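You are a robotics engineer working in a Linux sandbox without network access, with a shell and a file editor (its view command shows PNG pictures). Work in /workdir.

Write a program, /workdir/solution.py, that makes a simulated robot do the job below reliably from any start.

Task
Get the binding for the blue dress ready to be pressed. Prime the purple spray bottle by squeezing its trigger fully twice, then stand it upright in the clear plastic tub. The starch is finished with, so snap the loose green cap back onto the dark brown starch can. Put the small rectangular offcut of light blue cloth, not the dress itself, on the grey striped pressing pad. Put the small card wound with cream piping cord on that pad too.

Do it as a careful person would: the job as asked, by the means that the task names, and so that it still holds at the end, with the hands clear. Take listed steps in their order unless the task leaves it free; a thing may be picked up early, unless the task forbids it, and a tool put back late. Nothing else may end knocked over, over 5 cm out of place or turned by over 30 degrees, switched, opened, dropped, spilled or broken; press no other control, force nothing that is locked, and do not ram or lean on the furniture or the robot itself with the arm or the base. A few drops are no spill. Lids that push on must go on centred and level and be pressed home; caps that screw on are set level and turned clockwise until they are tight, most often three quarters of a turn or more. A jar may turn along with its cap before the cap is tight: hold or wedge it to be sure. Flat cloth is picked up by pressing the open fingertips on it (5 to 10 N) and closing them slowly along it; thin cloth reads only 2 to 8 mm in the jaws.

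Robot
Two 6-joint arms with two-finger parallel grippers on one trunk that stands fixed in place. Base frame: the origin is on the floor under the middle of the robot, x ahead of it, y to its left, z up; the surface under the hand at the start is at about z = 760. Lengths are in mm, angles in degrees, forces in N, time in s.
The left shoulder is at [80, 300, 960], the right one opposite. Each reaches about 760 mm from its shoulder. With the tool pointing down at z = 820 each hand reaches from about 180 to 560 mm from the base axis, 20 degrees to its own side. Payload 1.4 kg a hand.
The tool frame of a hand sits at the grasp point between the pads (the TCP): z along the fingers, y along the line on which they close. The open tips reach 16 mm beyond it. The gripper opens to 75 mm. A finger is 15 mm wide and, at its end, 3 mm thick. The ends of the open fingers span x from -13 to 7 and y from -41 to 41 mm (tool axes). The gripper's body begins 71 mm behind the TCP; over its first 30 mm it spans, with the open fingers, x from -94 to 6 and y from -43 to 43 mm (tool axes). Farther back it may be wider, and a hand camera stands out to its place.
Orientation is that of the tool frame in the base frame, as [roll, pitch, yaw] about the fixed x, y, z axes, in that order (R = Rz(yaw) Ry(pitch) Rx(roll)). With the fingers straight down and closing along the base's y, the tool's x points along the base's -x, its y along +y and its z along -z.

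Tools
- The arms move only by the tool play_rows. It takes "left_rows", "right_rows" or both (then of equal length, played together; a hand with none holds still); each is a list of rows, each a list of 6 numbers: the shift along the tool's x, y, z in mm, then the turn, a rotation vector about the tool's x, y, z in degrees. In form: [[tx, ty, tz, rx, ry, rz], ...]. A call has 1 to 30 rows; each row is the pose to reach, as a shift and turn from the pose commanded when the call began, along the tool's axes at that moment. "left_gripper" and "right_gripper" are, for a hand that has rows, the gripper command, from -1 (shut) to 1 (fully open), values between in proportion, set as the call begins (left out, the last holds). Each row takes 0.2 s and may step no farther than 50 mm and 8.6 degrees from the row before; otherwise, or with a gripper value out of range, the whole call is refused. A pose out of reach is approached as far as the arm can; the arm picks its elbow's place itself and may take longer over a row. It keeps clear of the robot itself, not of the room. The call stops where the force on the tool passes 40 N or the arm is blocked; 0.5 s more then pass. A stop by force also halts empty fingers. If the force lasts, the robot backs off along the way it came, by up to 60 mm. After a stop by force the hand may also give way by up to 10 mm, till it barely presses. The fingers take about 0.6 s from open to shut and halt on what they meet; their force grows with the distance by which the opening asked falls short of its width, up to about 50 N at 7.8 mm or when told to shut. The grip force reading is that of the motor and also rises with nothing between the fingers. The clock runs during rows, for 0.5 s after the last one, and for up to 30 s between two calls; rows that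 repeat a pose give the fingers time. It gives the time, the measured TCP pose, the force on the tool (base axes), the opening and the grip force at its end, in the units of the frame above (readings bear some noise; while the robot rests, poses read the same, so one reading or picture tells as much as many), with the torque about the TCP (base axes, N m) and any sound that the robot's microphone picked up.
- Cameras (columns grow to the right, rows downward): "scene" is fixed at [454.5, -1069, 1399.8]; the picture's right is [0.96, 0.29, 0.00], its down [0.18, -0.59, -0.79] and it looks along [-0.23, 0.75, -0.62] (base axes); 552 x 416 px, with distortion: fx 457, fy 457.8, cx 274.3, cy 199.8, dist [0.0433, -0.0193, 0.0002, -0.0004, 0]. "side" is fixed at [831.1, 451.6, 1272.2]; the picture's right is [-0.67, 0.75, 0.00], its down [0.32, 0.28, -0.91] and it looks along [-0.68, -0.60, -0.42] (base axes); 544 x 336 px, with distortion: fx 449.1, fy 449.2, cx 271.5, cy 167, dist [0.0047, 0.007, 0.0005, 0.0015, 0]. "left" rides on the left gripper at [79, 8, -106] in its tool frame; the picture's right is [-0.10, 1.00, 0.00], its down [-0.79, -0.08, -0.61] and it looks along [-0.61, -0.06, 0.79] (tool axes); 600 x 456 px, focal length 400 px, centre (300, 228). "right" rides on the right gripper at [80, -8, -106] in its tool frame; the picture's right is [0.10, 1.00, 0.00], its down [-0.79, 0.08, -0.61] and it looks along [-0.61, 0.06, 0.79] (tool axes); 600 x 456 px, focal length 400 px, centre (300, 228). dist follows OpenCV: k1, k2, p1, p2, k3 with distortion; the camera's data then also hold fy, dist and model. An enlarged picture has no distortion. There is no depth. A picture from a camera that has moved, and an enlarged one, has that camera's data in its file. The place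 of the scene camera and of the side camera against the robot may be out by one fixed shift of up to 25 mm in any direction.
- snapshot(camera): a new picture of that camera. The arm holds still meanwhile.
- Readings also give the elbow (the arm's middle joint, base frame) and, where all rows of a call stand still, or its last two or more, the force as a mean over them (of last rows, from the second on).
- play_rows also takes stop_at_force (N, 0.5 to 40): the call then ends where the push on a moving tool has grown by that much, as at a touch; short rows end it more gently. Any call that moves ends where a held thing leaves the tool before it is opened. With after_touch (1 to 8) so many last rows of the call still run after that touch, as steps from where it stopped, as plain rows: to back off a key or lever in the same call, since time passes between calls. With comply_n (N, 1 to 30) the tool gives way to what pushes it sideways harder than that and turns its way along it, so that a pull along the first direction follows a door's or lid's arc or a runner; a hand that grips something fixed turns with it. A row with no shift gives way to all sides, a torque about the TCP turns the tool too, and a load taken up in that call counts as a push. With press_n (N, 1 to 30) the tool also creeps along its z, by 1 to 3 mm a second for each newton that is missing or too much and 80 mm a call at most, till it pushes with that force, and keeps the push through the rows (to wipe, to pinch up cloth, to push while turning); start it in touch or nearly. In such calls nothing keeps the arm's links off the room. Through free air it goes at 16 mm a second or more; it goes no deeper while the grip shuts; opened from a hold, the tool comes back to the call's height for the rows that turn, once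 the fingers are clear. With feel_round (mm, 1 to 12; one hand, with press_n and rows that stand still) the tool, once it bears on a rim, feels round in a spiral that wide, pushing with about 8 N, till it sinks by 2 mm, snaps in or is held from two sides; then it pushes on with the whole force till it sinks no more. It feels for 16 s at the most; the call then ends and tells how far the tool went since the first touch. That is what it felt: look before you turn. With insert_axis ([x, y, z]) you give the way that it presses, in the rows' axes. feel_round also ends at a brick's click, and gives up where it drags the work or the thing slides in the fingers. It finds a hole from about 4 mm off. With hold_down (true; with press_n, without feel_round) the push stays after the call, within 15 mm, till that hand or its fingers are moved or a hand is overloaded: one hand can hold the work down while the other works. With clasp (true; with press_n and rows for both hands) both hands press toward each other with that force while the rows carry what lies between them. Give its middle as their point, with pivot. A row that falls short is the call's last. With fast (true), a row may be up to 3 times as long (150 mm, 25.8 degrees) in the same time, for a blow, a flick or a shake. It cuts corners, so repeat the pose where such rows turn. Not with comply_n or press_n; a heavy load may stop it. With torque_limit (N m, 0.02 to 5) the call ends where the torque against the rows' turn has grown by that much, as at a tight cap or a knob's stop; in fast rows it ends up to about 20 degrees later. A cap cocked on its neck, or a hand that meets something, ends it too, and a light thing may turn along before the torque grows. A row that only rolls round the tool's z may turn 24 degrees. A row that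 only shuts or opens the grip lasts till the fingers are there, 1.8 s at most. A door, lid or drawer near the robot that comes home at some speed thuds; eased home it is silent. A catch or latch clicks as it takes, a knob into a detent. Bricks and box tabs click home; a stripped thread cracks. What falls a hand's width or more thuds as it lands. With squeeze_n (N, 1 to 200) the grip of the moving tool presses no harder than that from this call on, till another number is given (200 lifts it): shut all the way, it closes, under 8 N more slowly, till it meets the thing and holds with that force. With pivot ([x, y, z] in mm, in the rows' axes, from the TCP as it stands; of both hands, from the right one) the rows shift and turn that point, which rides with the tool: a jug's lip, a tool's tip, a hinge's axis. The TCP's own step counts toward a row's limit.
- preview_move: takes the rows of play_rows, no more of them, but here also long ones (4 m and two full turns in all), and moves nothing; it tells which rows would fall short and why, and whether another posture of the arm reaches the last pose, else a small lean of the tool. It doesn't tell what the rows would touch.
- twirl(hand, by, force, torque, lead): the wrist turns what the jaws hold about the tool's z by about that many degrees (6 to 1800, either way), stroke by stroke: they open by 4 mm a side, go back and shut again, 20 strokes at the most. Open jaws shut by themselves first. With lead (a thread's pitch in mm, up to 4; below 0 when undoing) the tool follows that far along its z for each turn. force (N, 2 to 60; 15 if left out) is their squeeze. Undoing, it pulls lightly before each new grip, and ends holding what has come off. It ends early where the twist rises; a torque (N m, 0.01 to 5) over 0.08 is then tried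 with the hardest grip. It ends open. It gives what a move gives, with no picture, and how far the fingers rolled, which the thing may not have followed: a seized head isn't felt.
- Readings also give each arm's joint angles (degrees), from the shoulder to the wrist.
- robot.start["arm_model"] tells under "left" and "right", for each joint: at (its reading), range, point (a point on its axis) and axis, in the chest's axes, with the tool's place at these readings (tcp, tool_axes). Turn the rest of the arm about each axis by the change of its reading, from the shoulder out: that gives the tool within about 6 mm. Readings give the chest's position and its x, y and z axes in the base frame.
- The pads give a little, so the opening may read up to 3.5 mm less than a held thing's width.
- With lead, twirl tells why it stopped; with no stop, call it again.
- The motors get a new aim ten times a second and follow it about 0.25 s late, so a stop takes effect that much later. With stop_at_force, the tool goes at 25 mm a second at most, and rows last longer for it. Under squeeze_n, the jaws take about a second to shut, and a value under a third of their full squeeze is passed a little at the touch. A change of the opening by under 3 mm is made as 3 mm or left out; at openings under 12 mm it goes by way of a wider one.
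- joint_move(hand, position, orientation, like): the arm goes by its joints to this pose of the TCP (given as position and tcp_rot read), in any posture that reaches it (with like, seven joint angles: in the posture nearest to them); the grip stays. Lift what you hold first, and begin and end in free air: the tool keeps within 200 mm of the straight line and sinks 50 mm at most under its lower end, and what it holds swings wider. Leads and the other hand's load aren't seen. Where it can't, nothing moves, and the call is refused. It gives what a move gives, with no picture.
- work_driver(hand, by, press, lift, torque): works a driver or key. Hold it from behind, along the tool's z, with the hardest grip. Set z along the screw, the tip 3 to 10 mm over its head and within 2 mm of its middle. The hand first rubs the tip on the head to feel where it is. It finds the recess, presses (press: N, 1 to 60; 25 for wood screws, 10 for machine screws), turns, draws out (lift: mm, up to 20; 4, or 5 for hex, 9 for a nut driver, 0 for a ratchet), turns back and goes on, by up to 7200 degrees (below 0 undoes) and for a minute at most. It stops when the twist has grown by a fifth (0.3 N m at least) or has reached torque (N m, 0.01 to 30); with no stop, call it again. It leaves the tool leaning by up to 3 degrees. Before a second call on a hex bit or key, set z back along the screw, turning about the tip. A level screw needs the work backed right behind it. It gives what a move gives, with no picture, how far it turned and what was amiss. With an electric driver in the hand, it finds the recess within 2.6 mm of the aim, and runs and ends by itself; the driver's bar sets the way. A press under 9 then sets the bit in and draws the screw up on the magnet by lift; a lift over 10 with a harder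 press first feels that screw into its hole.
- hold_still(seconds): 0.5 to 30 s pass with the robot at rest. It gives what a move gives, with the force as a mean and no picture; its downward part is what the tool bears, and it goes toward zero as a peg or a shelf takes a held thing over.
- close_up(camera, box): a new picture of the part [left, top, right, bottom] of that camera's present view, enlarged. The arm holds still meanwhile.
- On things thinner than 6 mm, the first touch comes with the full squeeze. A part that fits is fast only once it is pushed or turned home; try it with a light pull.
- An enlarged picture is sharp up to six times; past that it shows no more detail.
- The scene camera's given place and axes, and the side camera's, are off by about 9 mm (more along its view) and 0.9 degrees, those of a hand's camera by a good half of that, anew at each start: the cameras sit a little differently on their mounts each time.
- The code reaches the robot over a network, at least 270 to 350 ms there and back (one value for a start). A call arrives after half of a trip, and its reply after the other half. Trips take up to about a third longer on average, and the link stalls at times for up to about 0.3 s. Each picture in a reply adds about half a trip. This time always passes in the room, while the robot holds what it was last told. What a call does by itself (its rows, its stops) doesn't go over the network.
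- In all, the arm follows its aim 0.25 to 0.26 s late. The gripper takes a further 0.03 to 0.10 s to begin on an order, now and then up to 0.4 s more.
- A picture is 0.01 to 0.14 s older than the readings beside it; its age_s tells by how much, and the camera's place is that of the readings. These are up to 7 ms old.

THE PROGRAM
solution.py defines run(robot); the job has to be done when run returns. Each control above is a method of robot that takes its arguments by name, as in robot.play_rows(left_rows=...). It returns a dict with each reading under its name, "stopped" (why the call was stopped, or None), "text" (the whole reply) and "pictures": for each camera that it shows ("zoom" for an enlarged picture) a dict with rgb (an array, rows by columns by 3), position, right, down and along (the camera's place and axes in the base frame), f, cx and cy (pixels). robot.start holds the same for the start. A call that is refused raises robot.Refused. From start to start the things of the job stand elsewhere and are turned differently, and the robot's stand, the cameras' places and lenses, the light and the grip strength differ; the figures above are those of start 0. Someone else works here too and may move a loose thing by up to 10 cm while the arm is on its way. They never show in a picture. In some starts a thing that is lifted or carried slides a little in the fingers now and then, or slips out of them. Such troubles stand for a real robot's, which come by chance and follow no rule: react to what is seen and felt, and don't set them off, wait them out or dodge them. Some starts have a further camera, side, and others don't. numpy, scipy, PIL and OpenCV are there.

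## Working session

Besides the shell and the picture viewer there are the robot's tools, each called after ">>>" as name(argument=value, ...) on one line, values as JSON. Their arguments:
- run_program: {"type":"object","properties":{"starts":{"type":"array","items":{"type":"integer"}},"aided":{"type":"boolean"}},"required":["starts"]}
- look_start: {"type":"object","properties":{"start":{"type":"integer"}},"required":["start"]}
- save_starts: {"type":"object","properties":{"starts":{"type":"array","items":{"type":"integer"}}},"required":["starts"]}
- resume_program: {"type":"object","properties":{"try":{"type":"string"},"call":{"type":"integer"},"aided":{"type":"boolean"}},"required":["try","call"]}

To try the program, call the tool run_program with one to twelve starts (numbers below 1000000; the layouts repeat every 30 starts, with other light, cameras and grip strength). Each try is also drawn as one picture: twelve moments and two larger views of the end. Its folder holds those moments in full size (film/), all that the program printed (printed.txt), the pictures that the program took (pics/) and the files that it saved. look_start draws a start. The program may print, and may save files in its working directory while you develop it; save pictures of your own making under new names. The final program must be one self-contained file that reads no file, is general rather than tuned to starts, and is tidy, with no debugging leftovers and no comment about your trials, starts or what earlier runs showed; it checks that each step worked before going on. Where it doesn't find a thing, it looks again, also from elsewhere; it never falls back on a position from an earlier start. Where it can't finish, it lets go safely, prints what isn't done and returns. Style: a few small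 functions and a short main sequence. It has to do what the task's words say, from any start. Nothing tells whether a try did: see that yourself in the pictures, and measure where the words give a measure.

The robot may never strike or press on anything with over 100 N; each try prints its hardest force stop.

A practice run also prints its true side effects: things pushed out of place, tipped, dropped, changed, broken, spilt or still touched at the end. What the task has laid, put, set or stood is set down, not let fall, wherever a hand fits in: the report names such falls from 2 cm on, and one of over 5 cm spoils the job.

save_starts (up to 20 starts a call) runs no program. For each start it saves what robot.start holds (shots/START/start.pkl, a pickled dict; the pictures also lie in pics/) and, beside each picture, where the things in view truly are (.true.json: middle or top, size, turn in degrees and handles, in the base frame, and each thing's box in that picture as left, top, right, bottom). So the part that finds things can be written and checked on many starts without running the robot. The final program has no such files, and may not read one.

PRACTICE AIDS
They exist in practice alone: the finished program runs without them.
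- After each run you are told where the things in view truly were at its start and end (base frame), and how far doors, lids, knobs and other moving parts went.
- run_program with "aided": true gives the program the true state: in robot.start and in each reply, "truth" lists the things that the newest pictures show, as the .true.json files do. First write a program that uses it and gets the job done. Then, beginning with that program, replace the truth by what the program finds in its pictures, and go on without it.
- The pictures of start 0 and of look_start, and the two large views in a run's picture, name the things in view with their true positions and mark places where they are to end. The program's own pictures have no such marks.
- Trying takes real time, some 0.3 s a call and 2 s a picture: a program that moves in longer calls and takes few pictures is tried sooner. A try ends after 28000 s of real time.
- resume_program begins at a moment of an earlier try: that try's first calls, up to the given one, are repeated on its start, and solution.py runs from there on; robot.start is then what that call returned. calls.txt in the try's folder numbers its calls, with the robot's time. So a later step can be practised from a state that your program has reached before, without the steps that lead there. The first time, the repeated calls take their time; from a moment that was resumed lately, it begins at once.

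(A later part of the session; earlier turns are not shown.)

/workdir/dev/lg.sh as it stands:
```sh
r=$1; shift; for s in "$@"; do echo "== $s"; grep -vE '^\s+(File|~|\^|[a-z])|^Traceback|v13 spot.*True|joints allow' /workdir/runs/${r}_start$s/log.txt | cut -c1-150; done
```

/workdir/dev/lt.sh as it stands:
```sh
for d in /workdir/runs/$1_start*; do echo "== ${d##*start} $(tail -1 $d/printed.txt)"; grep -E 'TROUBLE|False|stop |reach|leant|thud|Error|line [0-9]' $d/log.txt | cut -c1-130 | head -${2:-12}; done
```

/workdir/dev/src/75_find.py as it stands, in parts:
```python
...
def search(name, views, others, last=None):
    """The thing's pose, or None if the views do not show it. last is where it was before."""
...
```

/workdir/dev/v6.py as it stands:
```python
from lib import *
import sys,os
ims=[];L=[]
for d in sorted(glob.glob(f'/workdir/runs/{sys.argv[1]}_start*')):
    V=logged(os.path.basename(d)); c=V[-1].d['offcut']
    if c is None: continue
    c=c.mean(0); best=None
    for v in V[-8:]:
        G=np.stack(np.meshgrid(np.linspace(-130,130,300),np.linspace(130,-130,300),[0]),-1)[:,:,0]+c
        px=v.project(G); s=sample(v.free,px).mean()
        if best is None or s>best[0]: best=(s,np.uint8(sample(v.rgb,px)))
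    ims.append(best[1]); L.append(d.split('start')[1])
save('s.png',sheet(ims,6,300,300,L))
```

>>> run_program(starts=[113,114,115,116,117,118,119,121,122,127,135,138])

```text
start 113: the program ran to its end; ended at 430 s after 192 calls; force stops 0; side effects: none; picture: runs/019_start113/film.png
truly, at the start (base frame, mm): small spray bottle middle [460.0, 84.0, 861.0], turned -89.0 degrees; small spray bottle trigger middle [459.0, 114.0, 918.0], turned to -0.0 degrees (shut 0.0, open 20.0); notions tub top [360.0, 230.0, 764.0], turned -4.0 degrees; starch can middle [364.0, 22.0, 823.0], turned 105.0 degrees; blue offcut middle [556.0, -104.0, 761.0], its own corners [[468.0, -163.0, 761.0], [636.0, -159.0, 766.0], [642.0, -54.0, 760.0], [475.0, -56.0, 760.0]], 100% lying open; pressing pad top [433.0, -310.0, 781.0], turned 0.0 degrees; card of piping cord middle [438.0, -114.0, 775.0], turned -168.0 degrees; spray button middle [364.0, 22.0, 891.0], slid to -0.0 (shut 0.0, open 2.0); starch can cap middle [290.0, 90.0, 777.0], turned -90.0 degrees; notions tub middle [360.0, 230.0, 785.0], turned 0.0 degrees; pressing pad middle [433.0, -310.0, 772.0], turned 0.0 degrees
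truly, at the end (base frame, mm): small spray bottle middle [352.0, 226.0, 865.0], turned 0.0 degrees; small spray bottle trigger middle [322.0, 226.0, 921.0], turned to -0.0 degrees (shut 0.0, open 20.0); notions tub top [360.0, 230.0, 763.0], turned -4.0 degrees; starch can middle [364.0, 22.0, 823.0], turned 105.0 degrees; blue offcut middle [447.0, -304.0, 789.0], its own corners [[354.0, -325.0, 789.0], [492.0, -282.0, 781.0], [521.0, -345.0, 789.0], [415.0, -243.0, 780.0]], 60% lying open; pressing pad top [433.0, -310.0, 781.0], turned 0.0 degrees; card of piping cord middle [319.0, -240.0, 795.0], turned -137.0 degrees; notions tub middle [360.0, 230.0, 785.0], turned 0.0 degrees; spray button middle [364.0, 22.0, 891.0], slid to -0.0 (shut 0.0, open 2.0); starch can cap middle [364.0, 22.0, 884.0], turned -120.0 degrees; pressing pad middle [433.0, -310.0, 772.0], turned 0.0 degrees; marker pen middle [300.0, 550.0, 769.0], turned -90.0 degrees
truly, parts that move: small spray bottle trigger turns from 0 (shut) to 20 (open) degrees: -0 at the start, -0 to 20 on the way, -0 at the end; spray button slides from 0 (shut) to 2 (open) mm: -0 at the start, -0 to -0 on the way, -0 at the end
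Trouble: no hand gets at the offcut.
All done.

start 114: the program ran to its end; ended at 427 s after 199 calls; force stops 0; side effects: none; picture: runs/019_start114/film.png
truly, at the start (base frame, mm): small spray bottle middle [481.0, 104.0, 861.0], turned -43.0 degrees; small spray bottle trigger middle [460.0, 125.0, 918.0], turned to -0.0 degrees (shut 0.0, open 20.0); notions tub top [410.0, 280.0, 764.0], turned -4.0 degrees; starch can middle [461.0, 1.0, 823.0], turned -1.0 degrees; blue offcut middle [605.0, -54.0, 761.0], its own corners [[518.0, -114.0, 761.0], [685.0, -109.0, 767.0], [691.0, -4.0, 760.0], [524.0, -7.0, 760.0]], 100% lying open; pressing pad top [483.0, -260.0, 781.0], turned 0.0 degrees; card of piping cord middle [311.0, -29.0, 775.0], turned -110.0 degrees; starch can cap middle [340.0, 140.0, 777.0], turned -90.0 degrees; spray button middle [461.0, 1.0, 891.0], slid to -0.0 (shut 0.0, open 2.0); notions tub middle [410.0, 280.0, 785.0], turned 0.0 degrees; pressing pad middle [483.0, -260.0, 772.0], turned 0.0 degrees
truly, at the end (base frame, mm): small spray bottle middle [402.0, 277.0, 865.0], turned 0.0 degrees; small spray bottle trigger middle [372.0, 277.0, 921.0], turned to -0.0 degrees (shut 0.0, open 20.0); notions tub top [410.0, 280.0, 763.0], turned -4.0 degrees; starch can middle [461.0, 1.0, 823.0], turned -1.0 degrees; blue offcut middle [505.0, -247.0, 785.0], its own corners [[411.0, -287.0, 784.0], [572.0, -309.0, 784.0], [593.0, -206.0, 781.0], [462.0, -227.0, 784.0]], 88% lying open; pressing pad top [483.0, -260.0, 781.0], turned 0.0 degrees; card of piping cord middle [374.0, -184.0, 794.0], turned -109.0 degrees; notions tub middle [410.0, 280.0, 785.0], turned 0.0 degrees; pressing pad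 middle [483.0, -260.0, 772.0], turned 0.0 degrees; spray button middle [461.0, 1.0, 891.0], slid to -0.0 (shut 0.0, open 2.0); starch can cap middle [461.0, 1.0, 884.0], turned -120.0 degrees
truly, parts that move: small spray bottle trigger turns from 0 (shut) to 20 (open) degrees: -0 at the start, -0 to 20 on the way, -0 at the end; spray button slides from 0 (shut) to 2 (open) mm: -0 at the start, -0 to -0 on the way, -0 at the end; top desk pedestal drawer slides from 0 (shut) to 455 (open) mm: 0 at the start, 0 to 0 on the way, 0 at the end; bobbin cover slides from 0 (shut) to 38 (open) mm: 0 at the start, 0 to 0 on the way, 0 at the end; start button slides from 0 (shut) to 2 (open) mm: -0 at the start, -0 to -0 on the way, -0 at the end; middle desk pedestal drawer slides from 0 (shut) to 455 (open) mm: 0 at the start, 0 to 0 on the way, 0 at the end; reverse lever slides from 0 (shut) to 12 (open) mm: -0 at the start, -0 to -0 on the way, -0 at the end; presser foot lever turns from 0 (shut) to 20 (open) degrees: 14 at the start, 14 to 14 on the way, 14 at the end
All done.

start 115: the program ran to its end; ended at 412 s after 195 calls; force stops 0; side effects: none; picture: runs/019_start115/film.png
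truly, at the start (base frame, mm): small spray bottle middle [475.0, 49.0, 861.0], turned 86.0 degrees; small spray bottle trigger middle [473.0, 19.0, 918.0], turned to -0.0 degrees (shut 0.0, open 20.0); notions tub top [410.0, 180.0, 764.0], turned -4.0 degrees; starch can middle [387.0, -53.0, 823.0], turned -55.0 degrees; blue offcut middle [602.0, -155.0, 763.0], its own corners [[518.0, -214.0, 773.0], [679.0, -213.0, 764.0], [688.0, -108.0, 760.0], [527.0, -109.0, 781.0]], 100% lying open; pressing pad top [483.0, -360.0, 781.0], turned 0.0 degrees; card of piping cord middle [499.0, -145.0, 775.0], turned 82.0 degrees; spray button middle [387.0, -53.0, 891.0], slid to -0.0 (shut 0.0, open 2.0); marker pen middle [350.0, 500.0, 769.0], turned -90.0 degrees; starch can cap middle [340.0, 40.0, 777.0], turned -90.0 degrees; pressing pad middle [483.0, -360.0, 772.0], turned 0.0 degrees; purple clip jaw middle [350.0, 698.0, 772.0], turned to -0.0 degrees (shut 0.0, open 32.0); fabric clip middle [350.0, 697.0, 764.0], turned -90.0 degrees; notions tub middle [410.0, 180.0, 785.0], turned 0.0 degrees
truly, at the end (base frame, mm): small spray bottle middle [401.0, 174.0, 865.0], turned 0.0 degrees; small spray bottle trigger middle [371.0, 174.0, 921.0], turned to -0.0 degrees (shut 0.0, open 20.0); notions tub top [410.0, 180.0, 763.0], turned -4.0 degrees; starch can middle [387.0, -53.0, 823.0], turned -55.0 degrees; blue offcut middle [484.0, -352.0, 787.0], its own corners [[394.0, -390.0, 787.0], [532.0, -396.0, 782.0], [569.0, -340.0, 782.0], [422.0, -294.0, 780.0]], 80% lying open; pressing pad top [483.0, -360.0, 781.0], turned 0.0 degrees; card of piping cord middle [591.0, -290.0, 794.0], turned 51.0 degrees; spray button middle [387.0, -53.0, 891.0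], slid to -0.0 (shut 0.0, open 2.0); starch can cap middle [387.0, -53.0, 884.0], turned -105.0 degrees; notions tub middle [410.0, 180.0, 785.0], turned 0.0 degrees; marker pen middle [350.0, 500.0, 769.0], turned -90.0 degrees; pressing pad middle [483.0, -360.0, 772.0], turned 0.0 degrees
truly, parts that move: small spray bottle trigger turns from 0 (shut) to 20 (open) degrees: -0 at the start, -0 to 20 on the way, -0 at the end; spray button slides from 0 (shut) to 2 (open) mm: -0 at the start, -0 to -0 on the way, -0 at the end; purple clip jaw turns from 0 (shut) to 32 (open) degrees: -0 at the start, -0 to -0 on the way, -0 at the end; bobbin cover slides from 0 (shut) to 38 (open) mm: 0 at the start, 0 to 0 on the way, 0 at the end; start button slides from 0 (shut) to 2 (open) mm: -0 at the start, -0 to -0 on the way, -0 at the end; reverse lever slides from 0 (shut) to 12 (open) mm: -0 at the start, -0 to -0 on the way, -0 at the end; stitch pattern dial turns from 0 (shut) to 90 (open) degrees: 0 at the start, 0 to 0 on the way, 0 at the end; stitch length dial turns from 0 (shut) to 180 (open) degrees: 0 at the start, 0 to 0 on the way, 0 at the end
All done.

start 116: the program ran to its end; ended at 463 s after 208 calls; force stops 0; side effects: none; picture: runs/019_start116/film.png
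truly, at the start (base frame, mm): small spray bottle middle [461.0, -63.0, 861.0], turned 114.0 degrees; small spray bottle trigger middle [473.0, -90.0, 918.0], turned to -0.0 degrees (shut 0.0, open 20.0); notions tub top [410.0, 180.0, 764.0], turned -4.0 degrees; starch can middle [303.0, -69.0, 823.0], turned 104.0 degrees; blue offcut middle [605.0, -154.0, 761.0], its own corners [[518.0, -214.0, 761.0], [685.0, -208.0, 767.0], [691.0, -104.0, 760.0], [524.0, -107.0, 760.0]], 100% lying open; pressing pad top [483.0, -360.0, 781.0], turned 0.0 degrees; card of piping cord middle [410.0, -180.0, 775.0], turned -90.0 degrees; spray button middle [303.0, -69.0, 891.0], slid to -0.0 (shut 0.0, open 2.0); starch can cap middle [340.0, 40.0, 777.0], turned -90.0 degrees; notions tub middle [410.0, 180.0, 785.0], turned 0.0 degrees; pressing pad middle [483.0, -360.0, 772.0], turned 0.0 degrees
truly, at the end (base frame, mm): small spray bottle middle [421.0, 175.0, 865.0], turned 180.0 degrees; small spray bottle trigger middle [451.0, 175.0, 921.0], turned to -0.0 degrees (shut 0.0, open 20.0); notions tub top [410.0, 180.0, 763.0], turned -4.0 degrees; starch can middle [304.0, -70.0, 823.0], turned 104.0 degrees; blue offcut middle [520.0, -349.0, 786.0], its own corners [[426.0, -381.0, 783.0], [590.0, -401.0, 784.0], [598.0, -296.0, 780.0], [487.0, -329.0, 781.0]], 77% lying open; pressing pad top [482.0, -362.0, 781.0], turned 1.0 degrees; card of piping cord middle [411.0, -270.0, 794.0], turned -81.0 degrees; spray button middle [304.0, -70.0, 891.0], slid to -0.0 (shut 0.0, open 2.0); starch can cap middle [304.0, -70.0, 884.0], turned -134.0 degrees; notions tub middle [410.0, 180.0, 785.0], turned 0.0 degrees; pressing pad middle [482.0, -362.0, 772.0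], turned 1.0 degrees
truly, parts that move: small spray bottle trigger turns from 0 (shut) to 20 (open) degrees: -0 at the start, -0 to 20 on the way, -0 at the end; spray button slides from 0 (shut) to 2 (open) mm: -0 at the start, -0 to -0 on the way, -0 at the end; stitch pattern dial turns from 0 (shut) to 90 (open) degrees: 0 at the start, 0 to 0 on the way, 0 at the end; stitch length dial turns from 0 (shut) to 180 (open) degrees: 0 at the start, 0 to 0 on the way, 0 at the end
All done.

start 117: the program ran to its end; ended at 458 s after 209 calls; force stops 0; side effects: none; picture: runs/019_start117/film.png
truly, at the start (base frame, mm): small spray bottle middle [511.0, 36.0, 861.0], turned -5.0 degrees; small spray bottle trigger middle [481.0, 38.0, 918.0], turned to -0.0 degrees (shut 0.0, open 20.0); notions tub top [460.0, 230.0, 764.0], turned -4.0 degrees; starch can middle [394.0, -53.0, 823.0], turned -91.0 degrees; blue offcut middle [655.0, -104.0, 761.0], its own corners [[568.0, -164.0, 761.0], [735.0, -159.0, 767.0], [741.0, -54.0, 760.0], [574.0, -57.0, 760.0]], 100% lying open; pressing pad top [533.0, -310.0, 781.0], turned 0.0 degrees; card of piping cord middle [486.0, -34.0, 775.0], turned 180.0 degrees; spray button middle [394.0, -53.0, 891.0], slid to -0.0 (shut 0.0, open 2.0); starch can cap middle [390.0, 90.0, 777.0], turned -90.0 degrees; notions tub middle [460.0, 230.0, 785.0], turned 0.0 degrees; pressing pad middle [533.0, -310.0, 772.0], turned 0.0 degrees
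truly, at the end (base frame, mm): small spray bottle middle [449.0, 230.0, 865.0], turned -1.0 degrees; small spray bottle trigger middle [419.0, 230.0, 921.0], turned to -0.0 degrees (shut 0.0, open 20.0); notions tub top [460.0, 230.0, 763.0], turned -4.0 degrees; starch can middle [394.0, -53.0, 823.0], turned -91.0 degrees; blue offcut middle [566.0, -299.0, 786.0], its own corners [[491.0, -318.0, 782.0], [643.0, -344.0, 788.0], [640.0, -239.0, 780.0], [519.0, -292.0, 781.0]], 79% lying open; pressing pad top [533.0, -310.0, 781.0], turned 0.0 degrees; card of piping cord middle [457.0, -237.0, 794.0], turned 178.0 degrees; starch can cap middle [394.0, -53.0, 884.0], turned -123.0 degrees; notions tub middle [460.0, 230.0, 785.0], turned 0.0 degrees; marker pen middle [400.0, 550.0, 769.0], turned -90.0 degrees; pressing pad middle [533.0, -310.0, 772.0], turned 0.0 degrees
truly, parts that move: small spray bottle trigger turns from 0 (shut) to 20 (open) degrees: -0 at the start, -0 to 20 on the way, -0 at the end; spray button slides from 0 (shut) to 2 (open) mm: -0 at the start, -0 to -0 on the way, -0 at the end; bobbin cover slides from 0 (shut) to 38 (open) mm: 0 at the start, 0 to 0 on the way, 0 at the end; start button slides from 0 (shut) to 2 (open) mm: -0 at the start, -0 to -0 on the way, -0 at the end; reverse lever slides from 0 (shut) to 12 (open) mm: -0 at the start, -0 to -0 on the way, -0 at the end; stitch pattern dial turns from 0 (shut) to 90 (open) degrees: 0 at the start, 0 to 0 on the way, 0 at the end; stitch length dial turns from 0 (shut) to 180 (open) degrees: 0 at the start, 0 to 0 on the way, 0 at the end; presser foot lever turns from 0 (shut) to 20 (open) degrees: 14 at the start, 14 to 14 on the way, 14 at the end
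All done.

start 118: the program ran to its end; ended at 431 s after 200 calls; force stops 0; side effects: none; picture: runs/019_start118/film.png
truly, at the start (base frame, mm): small spray bottle middle [471.0, 132.0, 861.0], turned -18.0 degrees; small spray bottle trigger middle [443.0, 141.0, 918.0], turned to -0.0 degrees (shut 0.0, open 20.0); notions tub top [410.0, 280.0, 764.0], turned -4.0 degrees; starch can middle [305.0, 54.0, 823.0], turned 17.0 degrees; blue offcut middle [605.0, -54.0, 761.0], its own corners [[518.0, -114.0, 761.0], [685.0, -109.0, 767.0], [691.0, -4.0, 760.0], [524.0, -7.0, 760.0]], 100% lying open; pressing pad top [483.0, -260.0, 781.0], turned 0.0 degrees; card of piping cord middle [453.0, -58.0, 775.0], turned 95.0 degrees; spray button middle [305.0, 54.0, 891.0], slid to -0.0 (shut 0.0, open 2.0); marker pen middle [350.0, 600.0, 769.0], turned -90.0 degrees; pressing pad middle [483.0, -260.0, 772.0], turned 0.0 degrees; notions tub middle [410.0, 280.0, 785.0], turned 0.0 degrees; starch can cap middle [340.0, 140.0, 777.0], turned -90.0 degrees
truly, at the end (base frame, mm): small spray bottle middle [403.0, 277.0, 865.0], turned 0.0 degrees; small spray bottle trigger middle [373.0, 277.0, 921.0], turned to -0.0 degrees (shut 0.0, open 20.0); starch can middle [305.0, 54.0, 823.0], turned 17.0 degrees; blue offcut middle [515.0, -255.0, 786.0], its own corners [[434.0, -267.0, 782.0], [578.0, -308.0, 786.0], [595.0, -205.0, 780.0], [482.0, -230.0, 781.0]], 74% lying open; pressing pad top [483.0, -260.0, 781.0], turned 0.0 degrees; card of piping cord middle [412.0, -185.0, 794.0], turned 95.0 degrees; spray button middle [305.0, 54.0, 891.0], slid to -0.0 (shut 0.0, open 2.0); starch can cap middle [305.0,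 54.0, 884.0], turned -145.0 degrees; notions tub middle [410.0, 280.0, 785.0], turned 0.0 degrees; pressing pad middle [483.0, -260.0, 772.0], turned 0.0 degrees; marker pen middle [350.0, 600.0, 769.0], turned -90.0 degrees
truly, parts that move: small spray bottle trigger turns from 0 (shut) to 20 (open) degrees: -0 at the start, -0 to 20 on the way, -0 at the end; spray button slides from 0 (shut) to 2 (open) mm: -0 at the start, -0 to -0 on the way, -0 at the end; bobbin cover slides from 0 (shut) to 38 (open) mm: 0 at the start, 0 to 0 on the way, 0 at the end; start button slides from 0 (shut) to 2 (open) mm: -0 at the start, -0 to -0 on the way, -0 at the end; reverse lever slides from 0 (shut) to 12 (open) mm: -0 at the start, -0 to -0 on the way, -0 at the end; stitch pattern dial turns from 0 (shut) to 90 (open) degrees: 0 at the start, 0 to 0 on the way, 0 at the end; stitch length dial turns from 0 (shut) to 180 (open) degrees: 0 at the start, 0 to 0 on the way, 0 at the end
All done.

start 119: the program ran to its end; ended at 424 s after 196 calls; force stops 0; side effects: none; picture: runs/019_start119/film.png
truly, at the start (base frame, mm): small spray bottle middle [424.0, 37.0, 861.0], turned 27.0 degrees; small spray bottle trigger middle [397.0, 23.0, 918.0], turned to -0.0 degrees (shut 0.0, open 20.0); notions tub top [360.0, 230.0, 764.0], turned -4.0 degrees; starch can middle [281.0, -98.0, 823.0], turned -162.0 degrees; blue offcut middle [555.0, -104.0, 761.0], its own corners [[468.0, -164.0, 761.0], [635.0, -159.0, 767.0], [641.0, -54.0, 760.0], [474.0, -57.0, 760.0]], 100% lying open; pressing pad top [433.0, -310.0, 781.0], turned 0.0 degrees; card of piping cord middle [420.0, -99.0, 775.0], turned 141.0 degrees; spray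 button middle [281.0, -98.0, 891.0], slid to -0.0 (shut 0.0, open 2.0); starch can cap middle [290.0, 90.0, 777.0], turned -90.0 degrees; notions tub middle [360.0, 230.0, 785.0], turned 0.0 degrees; pressing pad middle [433.0, -310.0, 772.0], turned 0.0 degrees
truly, at the end (base frame, mm): small spray bottle middle [347.0, 227.0, 865.0], turned 0.0 degrees; small spray bottle trigger middle [317.0, 227.0, 921.0], turned to -0.0 degrees (shut 0.0, open 20.0); notions tub top [360.0, 230.0, 763.0], turned -4.0 degrees; starch can middle [283.0, -98.0, 823.0], turned -162.0 degrees; blue offcut middle [461.0, -300.0, 788.0], its own corners [[401.0, -335.0, 783.0], [528.0, -332.0, 788.0], [542.0, -257.0, 781.0], [413.0, -283.0, 782.0]], 75% lying open; pressing pad top [433.0, -310.0, 781.0], turned 0.0 degrees; card of piping cord middle [324.0, -235.0, 794.0], turned 142.0 degrees; starch can cap middle [283.0, -98.0, 884.0], turned -74.0 degrees; notions tub middle [360.0, 230.0, 785.0], turned 0.0 degrees; pressing pad middle [433.0, -310.0, 772.0], turned 0.0 degrees; marker pen middle [300.0, 550.0, 769.0], turned -90.0 degrees
truly, parts that move: small spray bottle trigger turns from 0 (shut) to 20 (open) degrees: -0 at the start, -0 to 20 on the way, -0 at the end; spray button slides from 0 (shut) to 2 (open) mm: -0 at the start, -0 to -0 on the way, -0 at the end; top desk pedestal drawer slides from 0 (shut) to 455 (open) mm: 0 at the start, 0 to 0 on the way, 0 at the end; bobbin cover slides from 0 (shut) to 38 (open) mm: 0 at the start, 0 to 0 on the way, 0 at the end; start button slides from 0 (shut) to 2 (open) mm: -0 at the start, -0 to -0 on the way, -0 at the end; stitch pattern dial turns from 0 (shut) to 90 (open) degrees: 0 at the start,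 0 to 0 on the way, 0 at the end; stitch length dial turns from 0 (shut) to 180 (open) degrees: 0 at the start, 0 to 0 on the way, 0 at the end; reverse lever slides from 0 (shut) to 12 (open) mm: -0 at the start, -0 to -0 on the way, -0 at the end
All done.

start 121: the program ran to its end; ended at 375 s after 171 calls; force stops 0; side effects: none; picture: runs/019_start121/film.png
truly, at the start (base frame, mm): small spray bottle middle [435.0, 185.0, 861.0], turned -178.0 degrees; small spray bottle trigger middle [465.0, 186.0, 918.0], turned to -0.0 degrees (shut 0.0, open 20.0); notions tub top [410.0, 280.0, 764.0], turned -4.0 degrees; starch can middle [337.0, 21.0, 823.0], turned 2.0 degrees; blue offcut middle [605.0, -54.0, 761.0], its own corners [[518.0, -114.0, 761.0], [685.0, -109.0, 767.0], [691.0, -4.0, 760.0], [524.0, -7.0, 760.0]], 100% lying open; pressing pad top [483.0, -260.0, 781.0], turned 0.0 degrees; card of piping cord middle [441.0, 55.0, 775.0], turned 168.0 degrees; spray button middle [337.0, 21.0, 891.0], slid to -0.0 (shut 0.0, open 2.0); starch can cap middle [340.0, 140.0, 777.0], turned -90.0 degrees; notions tub middle [410.0, 280.0, 785.0], turned 0.0 degrees; pressing pad middle [483.0, -260.0, 772.0], turned 0.0 degrees
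truly, at the end (base frame, mm): small spray bottle middle [418.0, 277.0, 865.0], turned -180.0 degrees; small spray bottle trigger middle [448.0, 277.0, 921.0], turned to -0.0 degrees (shut 0.0, open 20.0); starch can middle [337.0, 21.0, 823.0], turned 2.0 degrees; blue offcut middle [517.0, -248.0, 790.0], its own corners [[458.0, -254.0, 781.0], [591.0, -287.0, 782.0], [574.0, -201.0, 780.0], [471.0, -230.0, 781.0]], 63% lying open; pressing pad top [483.0, -260.0, 781.0], turned 0.0 degrees; card of piping cord middle [372.0, -183.0, 794.0], turned 168.0 degrees; spray button middle [337.0, 21.0, 891.0], slid to -0.0 (shut 0.0, open 2.0); starch can cap middle [337.0, 21.0, 884.0], turned -134.0 degrees; notions tub middle [410.0, 280.0, 785.0], turned 0.0 degrees; pressing pad middle [483.0, -260.0, 772.0], turned 0.0 degrees
truly, parts that move: small spray bottle trigger turns from 0 (shut) to 20 (open) degrees: -0 at the start, -0 to 20 on the way, -0 at the end; spray button slides from 0 (shut) to 2 (open) mm: -0 at the start, -0 to -0 on the way, -0 at the end; top desk pedestal drawer slides from 0 (shut) to 455 (open) mm: 0 at the start, 0 to 0 on the way, 0 at the end; start button slides from 0 (shut) to 2 (open) mm: -0 at the start, -0 to -0 on the way, -0 at the end; stitch pattern dial turns from 0 (shut) to 90 (open) degrees: 0 at the start, 0 to 0 on the way, 0 at the end; stitch length dial turns from 0 (shut) to 180 (open) degrees: 0 at the start, 0 to 0 on the way, 0 at the end
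All done.

start 122: the program ran to its end; ended at 433 s after 200 calls; force stops 0; side effects: none; picture: runs/019_start122/film.png
truly, at the start (base frame, mm): small spray bottle middle [512.0, 42.0, 861.0], turned -124.0 degrees; small spray bottle trigger middle [529.0, 66.0, 918.0], turned to -0.0 degrees (shut 0.0, open 20.0); notions tub top [460.0, 230.0, 764.0], turned -4.0 degrees; starch can middle [398.0, 1.0, 823.0], turned 113.0 degrees; blue offcut middle [655.0, -104.0, 761.0], its own corners [[568.0, -164.0, 761.0], [735.0, -159.0, 767.0], [741.0, -54.0, 760.0], [574.0, -57.0, 760.0]], 100% lying open; pressing pad top [533.0, -310.0, 781.0], turned 0.0 degrees; card of piping cord middle [447.0, -89.0, 775.0], turned -95.0 degrees; spray button middle [398.0, 1.0, 891.0], slid to -0.0 (shut 0.0, open 2.0); marker pen middle [400.0, 550.0, 769.0], turned -90.0 degrees; starch can cap middle [390.0, 90.0, 777.0], turned -90.0 degrees; pressing pad middle [533.0, -310.0, 772.0], turned 0.0 degrees; notions tub middle [460.0, 230.0, 785.0], turned 0.0 degrees; purple clip jaw middle [400.0, 748.0, 772.0], turned to -0.0 degrees (shut 0.0, open 32.0); fabric clip middle [400.0, 747.0, 764.0], turned -90.0 degrees
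truly, at the end (base frame, mm): small spray bottle middle [470.0, 228.0, 865.0], turned 180.0 degrees; small spray bottle trigger middle [500.0, 228.0, 921.0], turned to -0.0 degrees (shut 0.0, open 20.0); notions tub top [460.0, 230.0, 763.0], turned -4.0 degrees; starch can middle [398.0, 1.0, 823.0], turned 114.0 degrees; blue offcut middle [585.0, -299.0, 785.0], its own corners [[497.0, -337.0, 783.0], [655.0, -354.0, 790.0], [672.0, -255.0, 780.0], [540.0, -319.0, 784.0]], 82% lying open; pressing pad top [533.0, -310.0, 781.0], turned 0.0 degrees; card of piping cord middle [458.0, -238.0, 794.0], turned -95.0 degrees; notions tub middle [460.0, 230.0, 785.0], turned 0.0 degrees; spray button middle [398.0, 1.0, 891.0], slid to -0.0 (shut 0.0, open 2.0); starch can cap middle [398.0, 1.0, 884.0], turned -75.0 degrees; marker pen middle [400.0, 550.0, 769.0], turned -90.0 degrees; pressing pad middle [533.0, -310.0, 772.0], turned 0.0 degrees
truly, parts that move: small spray bottle trigger turns from 0 (shut) to 20 (open) degrees: -0 at the start, -0 to 20 on the way, -0 at the end; spray button slides from 0 (shut) to 2 (open) mm: -0 at the start, -0 to -0 on the way, -0 at the end; purple clip jaw turns from 0 (shut) to 32 (open) degrees: -0 at the start, -0 to -0 on the way, -0 at the end; bobbin cover slides from 0 (shut) to 38 (open) mm: 0 at the start, 0 to 0 on the way, 0 at the end; start button slides from 0 (shut) to 2 (open) mm: -0 at the start, -0 to -0 on the way, -0 at the end; stitch pattern dial turns from 0 (shut) to 90 (open) degrees: 0 at the start, 0 to 0 on the way, 0 at the end; stitch length dial turns from 0 (shut) to 180 (open) degrees: 0 at the start, 0 to 0 on the way, 0 at the end; reverse lever slides from 0 (shut) to 12 (open) mm: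 -0 at the start, -0 to -0 on the way, -0 at the end
All done.

start 127: the program ran to its end; ended at 385 s after 174 calls; force stops 0; side effects: none; picture: runs/019_start127/film.png
truly, at the start (base frame, mm): small spray bottle middle [459.0, 131.0, 861.0], turned -170.0 degrees; small spray bottle trigger middle [489.0, 136.0, 918.0], turned to -0.0 degrees (shut 0.0, open 20.0); notions tub top [410.0, 230.0, 764.0], turned -4.0 degrees; starch can middle [379.0, 8.0, 823.0], turned 128.0 degrees; blue offcut middle [605.0, -104.0, 761.0], its own corners [[518.0, -164.0, 761.0], [685.0, -159.0, 767.0], [691.0, -54.0, 760.0], [524.0, -57.0, 760.0]], 100% lying open; pressing pad top [483.0, -310.0, 781.0], turned 0.0 degrees; card of piping cord middle [423.0, -109.0, 775.0], turned -6.0 degrees; spray button middle [379.0, 8.0, 891.0], slid to -0.0 (shut 0.0, open 2.0); starch can cap middle [340.0, 90.0, 777.0], turned -90.0 degrees; notions tub middle [410.0, 230.0, 785.0], turned 0.0 degrees; pressing pad middle [483.0, -310.0, 772.0], turned 0.0 degrees; marker pen middle [350.0, 550.0, 769.0], turned -90.0 degrees
truly, at the end (base frame, mm): small spray bottle middle [421.0, 228.0, 865.0], turned 179.0 degrees; small spray bottle trigger middle [450.0, 228.0, 921.0], turned to -0.0 degrees (shut 0.0, open 20.0); notions tub top [410.0, 230.0, 763.0], turned -4.0 degrees; starch can middle [379.0, 8.0, 823.0], turned 128.0 degrees; blue offcut middle [517.0, -297.0, 785.0], its own corners [[422.0, -331.0, 786.0], [575.0, -340.0, 782.0], [599.0, -248.0, 780.0], [482.0, -260.0, 780.0]], 80% lying open; pressing pad top [483.0, -310.0, 781.0], turned 0.0 degrees; card of piping cord middle [409.0, -234.0, 794.0], turned -6.0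 degrees; notions tub middle [410.0, 230.0, 785.0], turned 0.0 degrees; starch can cap middle [379.0, 8.0, 884.0], turned -76.0 degrees; marker pen middle [350.0, 550.0, 769.0], turned -90.0 degrees; pressing pad middle [483.0, -310.0, 772.0], turned 0.0 degrees
truly, parts that move: small spray bottle trigger turns from 0 (shut) to 20 (open) degrees: -0 at the start, -0 to 20 on the way, -0 at the end; spray button slides from 0 (shut) to 2 (open) mm: -0 at the start, -0 to -0 on the way, -0 at the end; bobbin cover slides from 0 (shut) to 38 (open) mm: 0 at the start, 0 to 0 on the way, 0 at the end; start button slides from 0 (shut) to 2 (open) mm: -0 at the start, -0 to -0 on the way, -0 at the end; reverse lever slides from 0 (shut) to 12 (open) mm: -0 at the start, -0 to -0 on the way, -0 at the end; stitch pattern dial turns from 0 (shut) to 90 (open) degrees: 0 at the start, 0 to 0 on the way, 0 at the end; stitch length dial turns from 0 (shut) to 180 (open) degrees: 0 at the start, 0 to 0 on the way, 0 at the end
All done.

start 135: the program ran to its end; ended at 368 s after 168 calls; force stops 0; side effects: none; picture: runs/019_start135/film.png
truly, at the start (base frame, mm): small spray bottle middle [441.0, 177.0, 861.0], turned -178.0 degrees; small spray bottle trigger middle [471.0, 179.0, 918.0], turned to -0.0 degrees (shut 0.0, open 20.0); notions tub top [410.0, 280.0, 764.0], turned -4.0 degrees; starch can middle [387.0, 38.0, 823.0], turned 127.0 degrees; blue offcut middle [604.0, -53.0, 762.0], its own corners [[515.0, -109.0, 761.0], [682.0, -109.0, 767.0], [690.0, -5.0, 760.0], [532.0, -8.0, 782.0]], 100% lying open; pressing pad top [483.0, -260.0, 781.0], turned 0.0 degrees; card of piping cord middle [498.0, -34.0,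 775.0], turned -110.0 degrees; spray button middle [387.0, 38.0, 891.0], slid to -0.0 (shut 0.0, open 2.0); starch can cap middle [340.0, 140.0, 777.0], turned -90.0 degrees; marker pen middle [350.0, 600.0, 769.0], turned -90.0 degrees; notions tub middle [410.0, 280.0, 785.0], turned 0.0 degrees; pressing pad middle [483.0, -260.0, 772.0], turned 0.0 degrees; purple clip jaw middle [350.0, 798.0, 772.0], turned to -0.0 degrees (shut 0.0, open 32.0); fabric clip middle [350.0, 797.0, 764.0], turned -90.0 degrees
truly, at the end (base frame, mm): small spray bottle middle [422.0, 279.0, 865.0], turned -180.0 degrees; small spray bottle trigger middle [451.0, 279.0, 921.0], turned to -0.0 degrees (shut 0.0, open 20.0); starch can middle [387.0, 38.0, 823.0], turned 127.0 degrees; blue offcut middle [497.0, -247.0, 788.0], its own corners [[408.0, -235.0, 785.0], [554.0, -291.0, 787.0], [553.0, -197.0, 781.0], [500.0, -211.0, 781.0]], 58% lying open; pressing pad top [483.0, -260.0, 781.0], turned 0.0 degrees; card of piping cord middle [383.0, -177.0, 794.0], turned -116.0 degrees; notions tub middle [410.0, 280.0, 785.0], turned 0.0 degrees; spray button middle [387.0, 38.0, 891.0], slid to -0.0 (shut 0.0, open 2.0); starch can cap middle [387.0, 38.0, 884.0], turned -76.0 degrees; pressing pad middle [483.0, -260.0, 772.0], turned 0.0 degrees; marker pen middle [350.0, 600.0, 769.0], turned -90.0 degrees
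truly, parts that move: small spray bottle trigger turns from 0 (shut) to 20 (open) degrees: -0 at the start, -0 to 20 on the way, -0 at the end; spray button slides from 0 (shut) to 2 (open) mm: -0 at the start, -0 to -0 on the way, -0 at the end; purple clip jaw turns from 0 (shut) to 32 (open) degrees: -0 at the start, -0 to -0 on the way, -0 at the end; bobbin cover slides from 0 (shut) to 38 (open) mm: 0 at the start, 0 to 0 on the way, 0 at the end; needle slides from 0 (shut) to 29 (open) mm: 3.1 at the start, 3.1 to 3.1 on the way, 3.1 at the end; handwheel turns from 0 (shut) to 360 (open) degrees: 0.1 at the start, 0.1 to 0.1 on the way, 0.1 at the end
All done.

start 138: the program ran to its end; ended at 418 s after 196 calls; force stops 0; side effects: none; picture: runs/019_start138/film.png
truly, at the start (base frame, mm): small spray bottle middle [533.0, 96.0, 861.0], turned 50.0 degrees; small spray bottle trigger middle [514.0, 73.0, 918.0], turned to -0.0 degrees (shut 0.0, open 20.0); notions tub top [460.0, 230.0, 764.0], turned -4.0 degrees; starch can middle [374.0, -1.0, 823.0], turned -66.0 degrees; blue offcut middle [655.0, -104.0, 761.0], its own corners [[568.0, -164.0, 761.0], [735.0, -159.0, 767.0], [741.0, -54.0, 760.0], [574.0, -57.0, 760.0]], 100% lying open; pressing pad top [533.0, -310.0, 781.0], turned 0.0 degrees; card of piping cord middle [492.0, -108.0, 775.0], turned 20.0 degrees; spray button middle [374.0, -1.0, 891.0], slid to -0.0 (shut 0.0, open 2.0); starch can cap middle [390.0, 90.0, 777.0], turned -90.0 degrees; notions tub middle [460.0, 230.0, 785.0], turned 0.0 degrees; pressing pad middle [533.0, -310.0, 772.0], turned 0.0 degrees
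truly, at the end (base frame, mm): small spray bottle middle [448.0, 226.0, 865.0], turned -1.0 degrees; small spray bottle trigger middle [418.0, 227.0, 921.0], turned to -0.0 degrees (shut 0.0, open 20.0); notions tub top [460.0, 230.0, 763.0], turned -4.0 degrees; starch can middle [374.0, -1.0, 823.0], turned -66.0 degrees; blue offcut middle [570.0, -302.0, 786.0], its own corners [[502.0, -291.0, 781.0], [636.0, -325.0, 790.0], [654.0, -294.0, 789.0], [527.0, -267.0, 781.0]], 50% lying open; pressing pad top [533.0, -310.0, 781.0], turned 0.0 degrees; card of piping cord middle [459.0, -237.0, 794.0], turned 20.0 degrees; spray button middle [374.0, -1.0, 891.0], slid to -0.0 (shut 0.0, open 2.0); starch can cap middle [374.0, -1.0, 884.0], turned -133.0 degrees; notions tub middle [460.0, 230.0, 785.0], turned 0.0 degrees; marker pen middle [400.0, 550.0, 769.0], turned -90.0 degrees; pressing pad middle [533.0, -310.0, 772.0], turned 0.0 degrees
truly, parts that move: small spray bottle trigger turns from 0 (shut) to 20 (open) degrees: -0 at the start, -0 to 20 on the way, -0 at the end; spray button slides from 0 (shut) to 2 (open) mm: -0 at the start, -0 to -0 on the way, -0 at the end; top desk pedestal drawer slides from 0 (shut) to 455 (open) mm: 0 at the start, 0 to 0 on the way, 0 at the end; bobbin cover slides from 0 (shut) to 38 (open) mm: 0 at the start, 0 to 0 on the way, 0 at the end; start button slides from 0 (shut) to 2 (open) mm: -0 at the start, -0 to -0 on the way, -0 at the end; stitch pattern dial turns from 0 (shut) to 90 (open) degrees: 0 at the start, 0 to 0 on the way, 0 at the end; stitch length dial turns from 0 (shut) to 180 (open) degrees: 0 at the start, 0 to 0 on the way, 0 at the end; reverse lever slides from 0 (shut) to 12 (open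) mm: -0 at the start, -0 to -0 on the way, -0 at the end
All done.
```

```bash
cd /workdir/dev; bash lt.sh 019 10 | grep -v 'tub False'; python v6.py 019
```

```text
== 113 All done.
307 TROUBLE in plan_pinch no hand gets at the offcut
== 114 All done.
== 115 All done.
== 116 All done.
== 117 All done.
352 TROUBLE in plan_move no hand can move the card from where it is
== 118 All done.
== 119 All done.
== 121 All done.
== 122 All done.
377 v48 spot offcut 2 False 
== 127 All done.
== 135 All done.
== 138 All done.
```

```bash
cd /workdir/dev; cat > st.py <<'EOF'
import sys,glob,re,numpy as np
np.set_printoptions(precision=0,suppress=True)
for run in sys.argv[1:]:
  for d in sorted(glob.glob(f'/workdir/runs/{run}_*')):
    seg=[];out=[]
    for l in open(d+'/log.txt'):
        if ' plan ' in l: seg.append([])
        m=re.search(r'hold (\w+) ([\d.]+) \[([^\]]*)\]',l)
        if m: seg[-1].append((m[1],float(m[2]),np.array(m[3].split(),float)))
    for s in seg:
        if s:
            H=np.array([x[2] for x in s]); n=np.linalg.norm(H,axis=1); W=[x[1] for x in s]
            out.append(f"{s[0][0][:4]} {n.min():.0f}-{n.max():.0f} w{min(W):.0f}-{max(W):.0f}")
    print(d.split('start')[1],' | '.join(out))
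EOF
python st.py 017 019; bash lg.sh 019 113 | tail -22 | head -12;  bash lg.sh 019 116 | tail -12
```

```text
101 bott 181-181 w24-24 | bott 181-181 w24-24 | cap 23-23 w40-43 | card 20-20 w60-60
103 bott 181-181 w24-24 | bott 182-182 w24-24 | cap 21-22 w40-43 | card 20-20 w60-60
104 bott 186-187 w24-24 | cap 20-22 w40-44 | card 27-27 w62-62
105 
106 bott 181-181 w24-24 | cap 20-22 w41-44 | card 21-21 w64-65
107 bott 179-179 w24-24 | bott 180-180 w24-24 | cap 21-22 w40-43 | card 19-19 w60-60
109 bott 181-181 w24-24 | cap 22-24 w40-43 | card 23-23 w60-60
110 bott 179-179 w24-24 | bott 180-180 w24-24 | cap 20-21 w40-44 | card 19-19 w60-60
111 bott 181-181 w24-24 | bott 181-182 w24-24 | cap 20-23 w40-44 | card 20-20 w59-59
112 bott 181-181 w24-24 | bott 181-181 w24-24 | cap 24-26 w40-44 | card 25-25 w60-60
90 bott 181-181 w24-24 | cap 20-23 w41-44 | card 22-22 w60-60
98 bott 179-179 w24-24 | bott 181-181 w24-24 | cap 23-26 w40-43 | card 20-20 w60-60
113 bott 179-179 w24-24 | bott 180-180 w24-24 | cap 22-23 w40-43 | card 24-24 w60-60
114 bott 178-178 w24-24 | bott 178-178 w24-24 | cap 21-22 w40-44 | card 20-20 w60-60
115 bott 181-181 w24-24 | bott 180-180 w24-24 | cap 21-22 w40-44 | card 20-20 w59-59
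116 bott 184-184 w24-24 | bott 180-180 w24-24 | cap 22-23 w40-43 | card 21-21 w63-63
117 bott 180-181 w24-24 | cap 17-17 w40-44 | card 21-21 w60-60
118 bott 178-179 w24-24 | bott 184-184 w24-24 | cap 29-37 w40-43 | card 22-22 w59-59
119 bott 181-182 w24-24 | bott 185-185 w24-24 | cap 23-24 w41-44 | card 21-21 w59-59
121 bott 181-181 w24-24 | cap 20-21 w40-44 | card 19-19 w60-60
122 bott 183-183 w24-24 | bott 182-182 w24-24 | cap 22-23 w40-44 | card 26-26 w60-60
127 bott 182-182 w24-24 | cap 19-19 w41-44 | card 20-20 w59-59
135 bott 180-180 w24-24 | cap 21-22 w41-44 | card 22-22 w62-62
138 bott 181-181 w24-24 | bott 180-180 w24-24 | cap 19-20 w40-44 | card 23-23 w60-60
307 ## cap_can True
307 TROUBLE in plan_pinch no hand gets at the offcut
327 v47 spot offcut 2 True [557.6 -98.3 760. ] 18560
327 v47 spot pad 2 True [ 432.  -305.8  760. ] y-179 l0.0
327 pinch right [ 503.8 -112.   777. ] y-171 l155.0 [ 503.8 -112.   948. ] y-171 l155.0
342   press 8  [-5.  -1.5  8.2] 32.0
345   grip 1.9 26.2
346   grip 1.7 50.2
376 v50 spot offcut 2 True [ 440.7 -295.5  781. ] 9648
376 v50 spot pad 2 True [ 435. -306.  760.] y-179 l0.0
376 ## lay_offcut True
376 plan card right tilt 10 [ 26.  48.  -9. -47.   3.  12.] [ 324.  -232.4  781. ] y43 l0.0
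414 ## lay_offcut True
414 plan card right tilt 10 [ 22.  36.  13. -50.  -7. -74.] [ 414.1 -278.8  781. ] y91 l0.0
421 v49 glance right card True [ 413.8 -171.5  755.5] y90 l0.1 (67, 72)
426 v50 glance right card True [ 415.4 -181.9  757.4] y81 l0.1 (28, 53)
433   grip 64.0 13.5
436 v51 hold card 63.1 [ 1.2  0.  20.9] [ 410.9 -277.9  795.7] y91 l0.7 (28, 53)
438 v52 hold card 63.1 [ 1.2  0.  20.9] [ 413.8 -278.1  795.7] y91 l0.2 (28, 53)
440 v52 hold card 63.1 [ 1.2  0.  20.9] [ 415.5 -277.4  781.6] y91 l0.6 
457 v54 spot card 2 True [ 413.7 -262.2  781.7] y100 l0.0
457 v54 spot pad 2 True [ 487.4 -354.6  760. ] y2 l0.0
457 ## lay_card True
463 end; cpu 37
```

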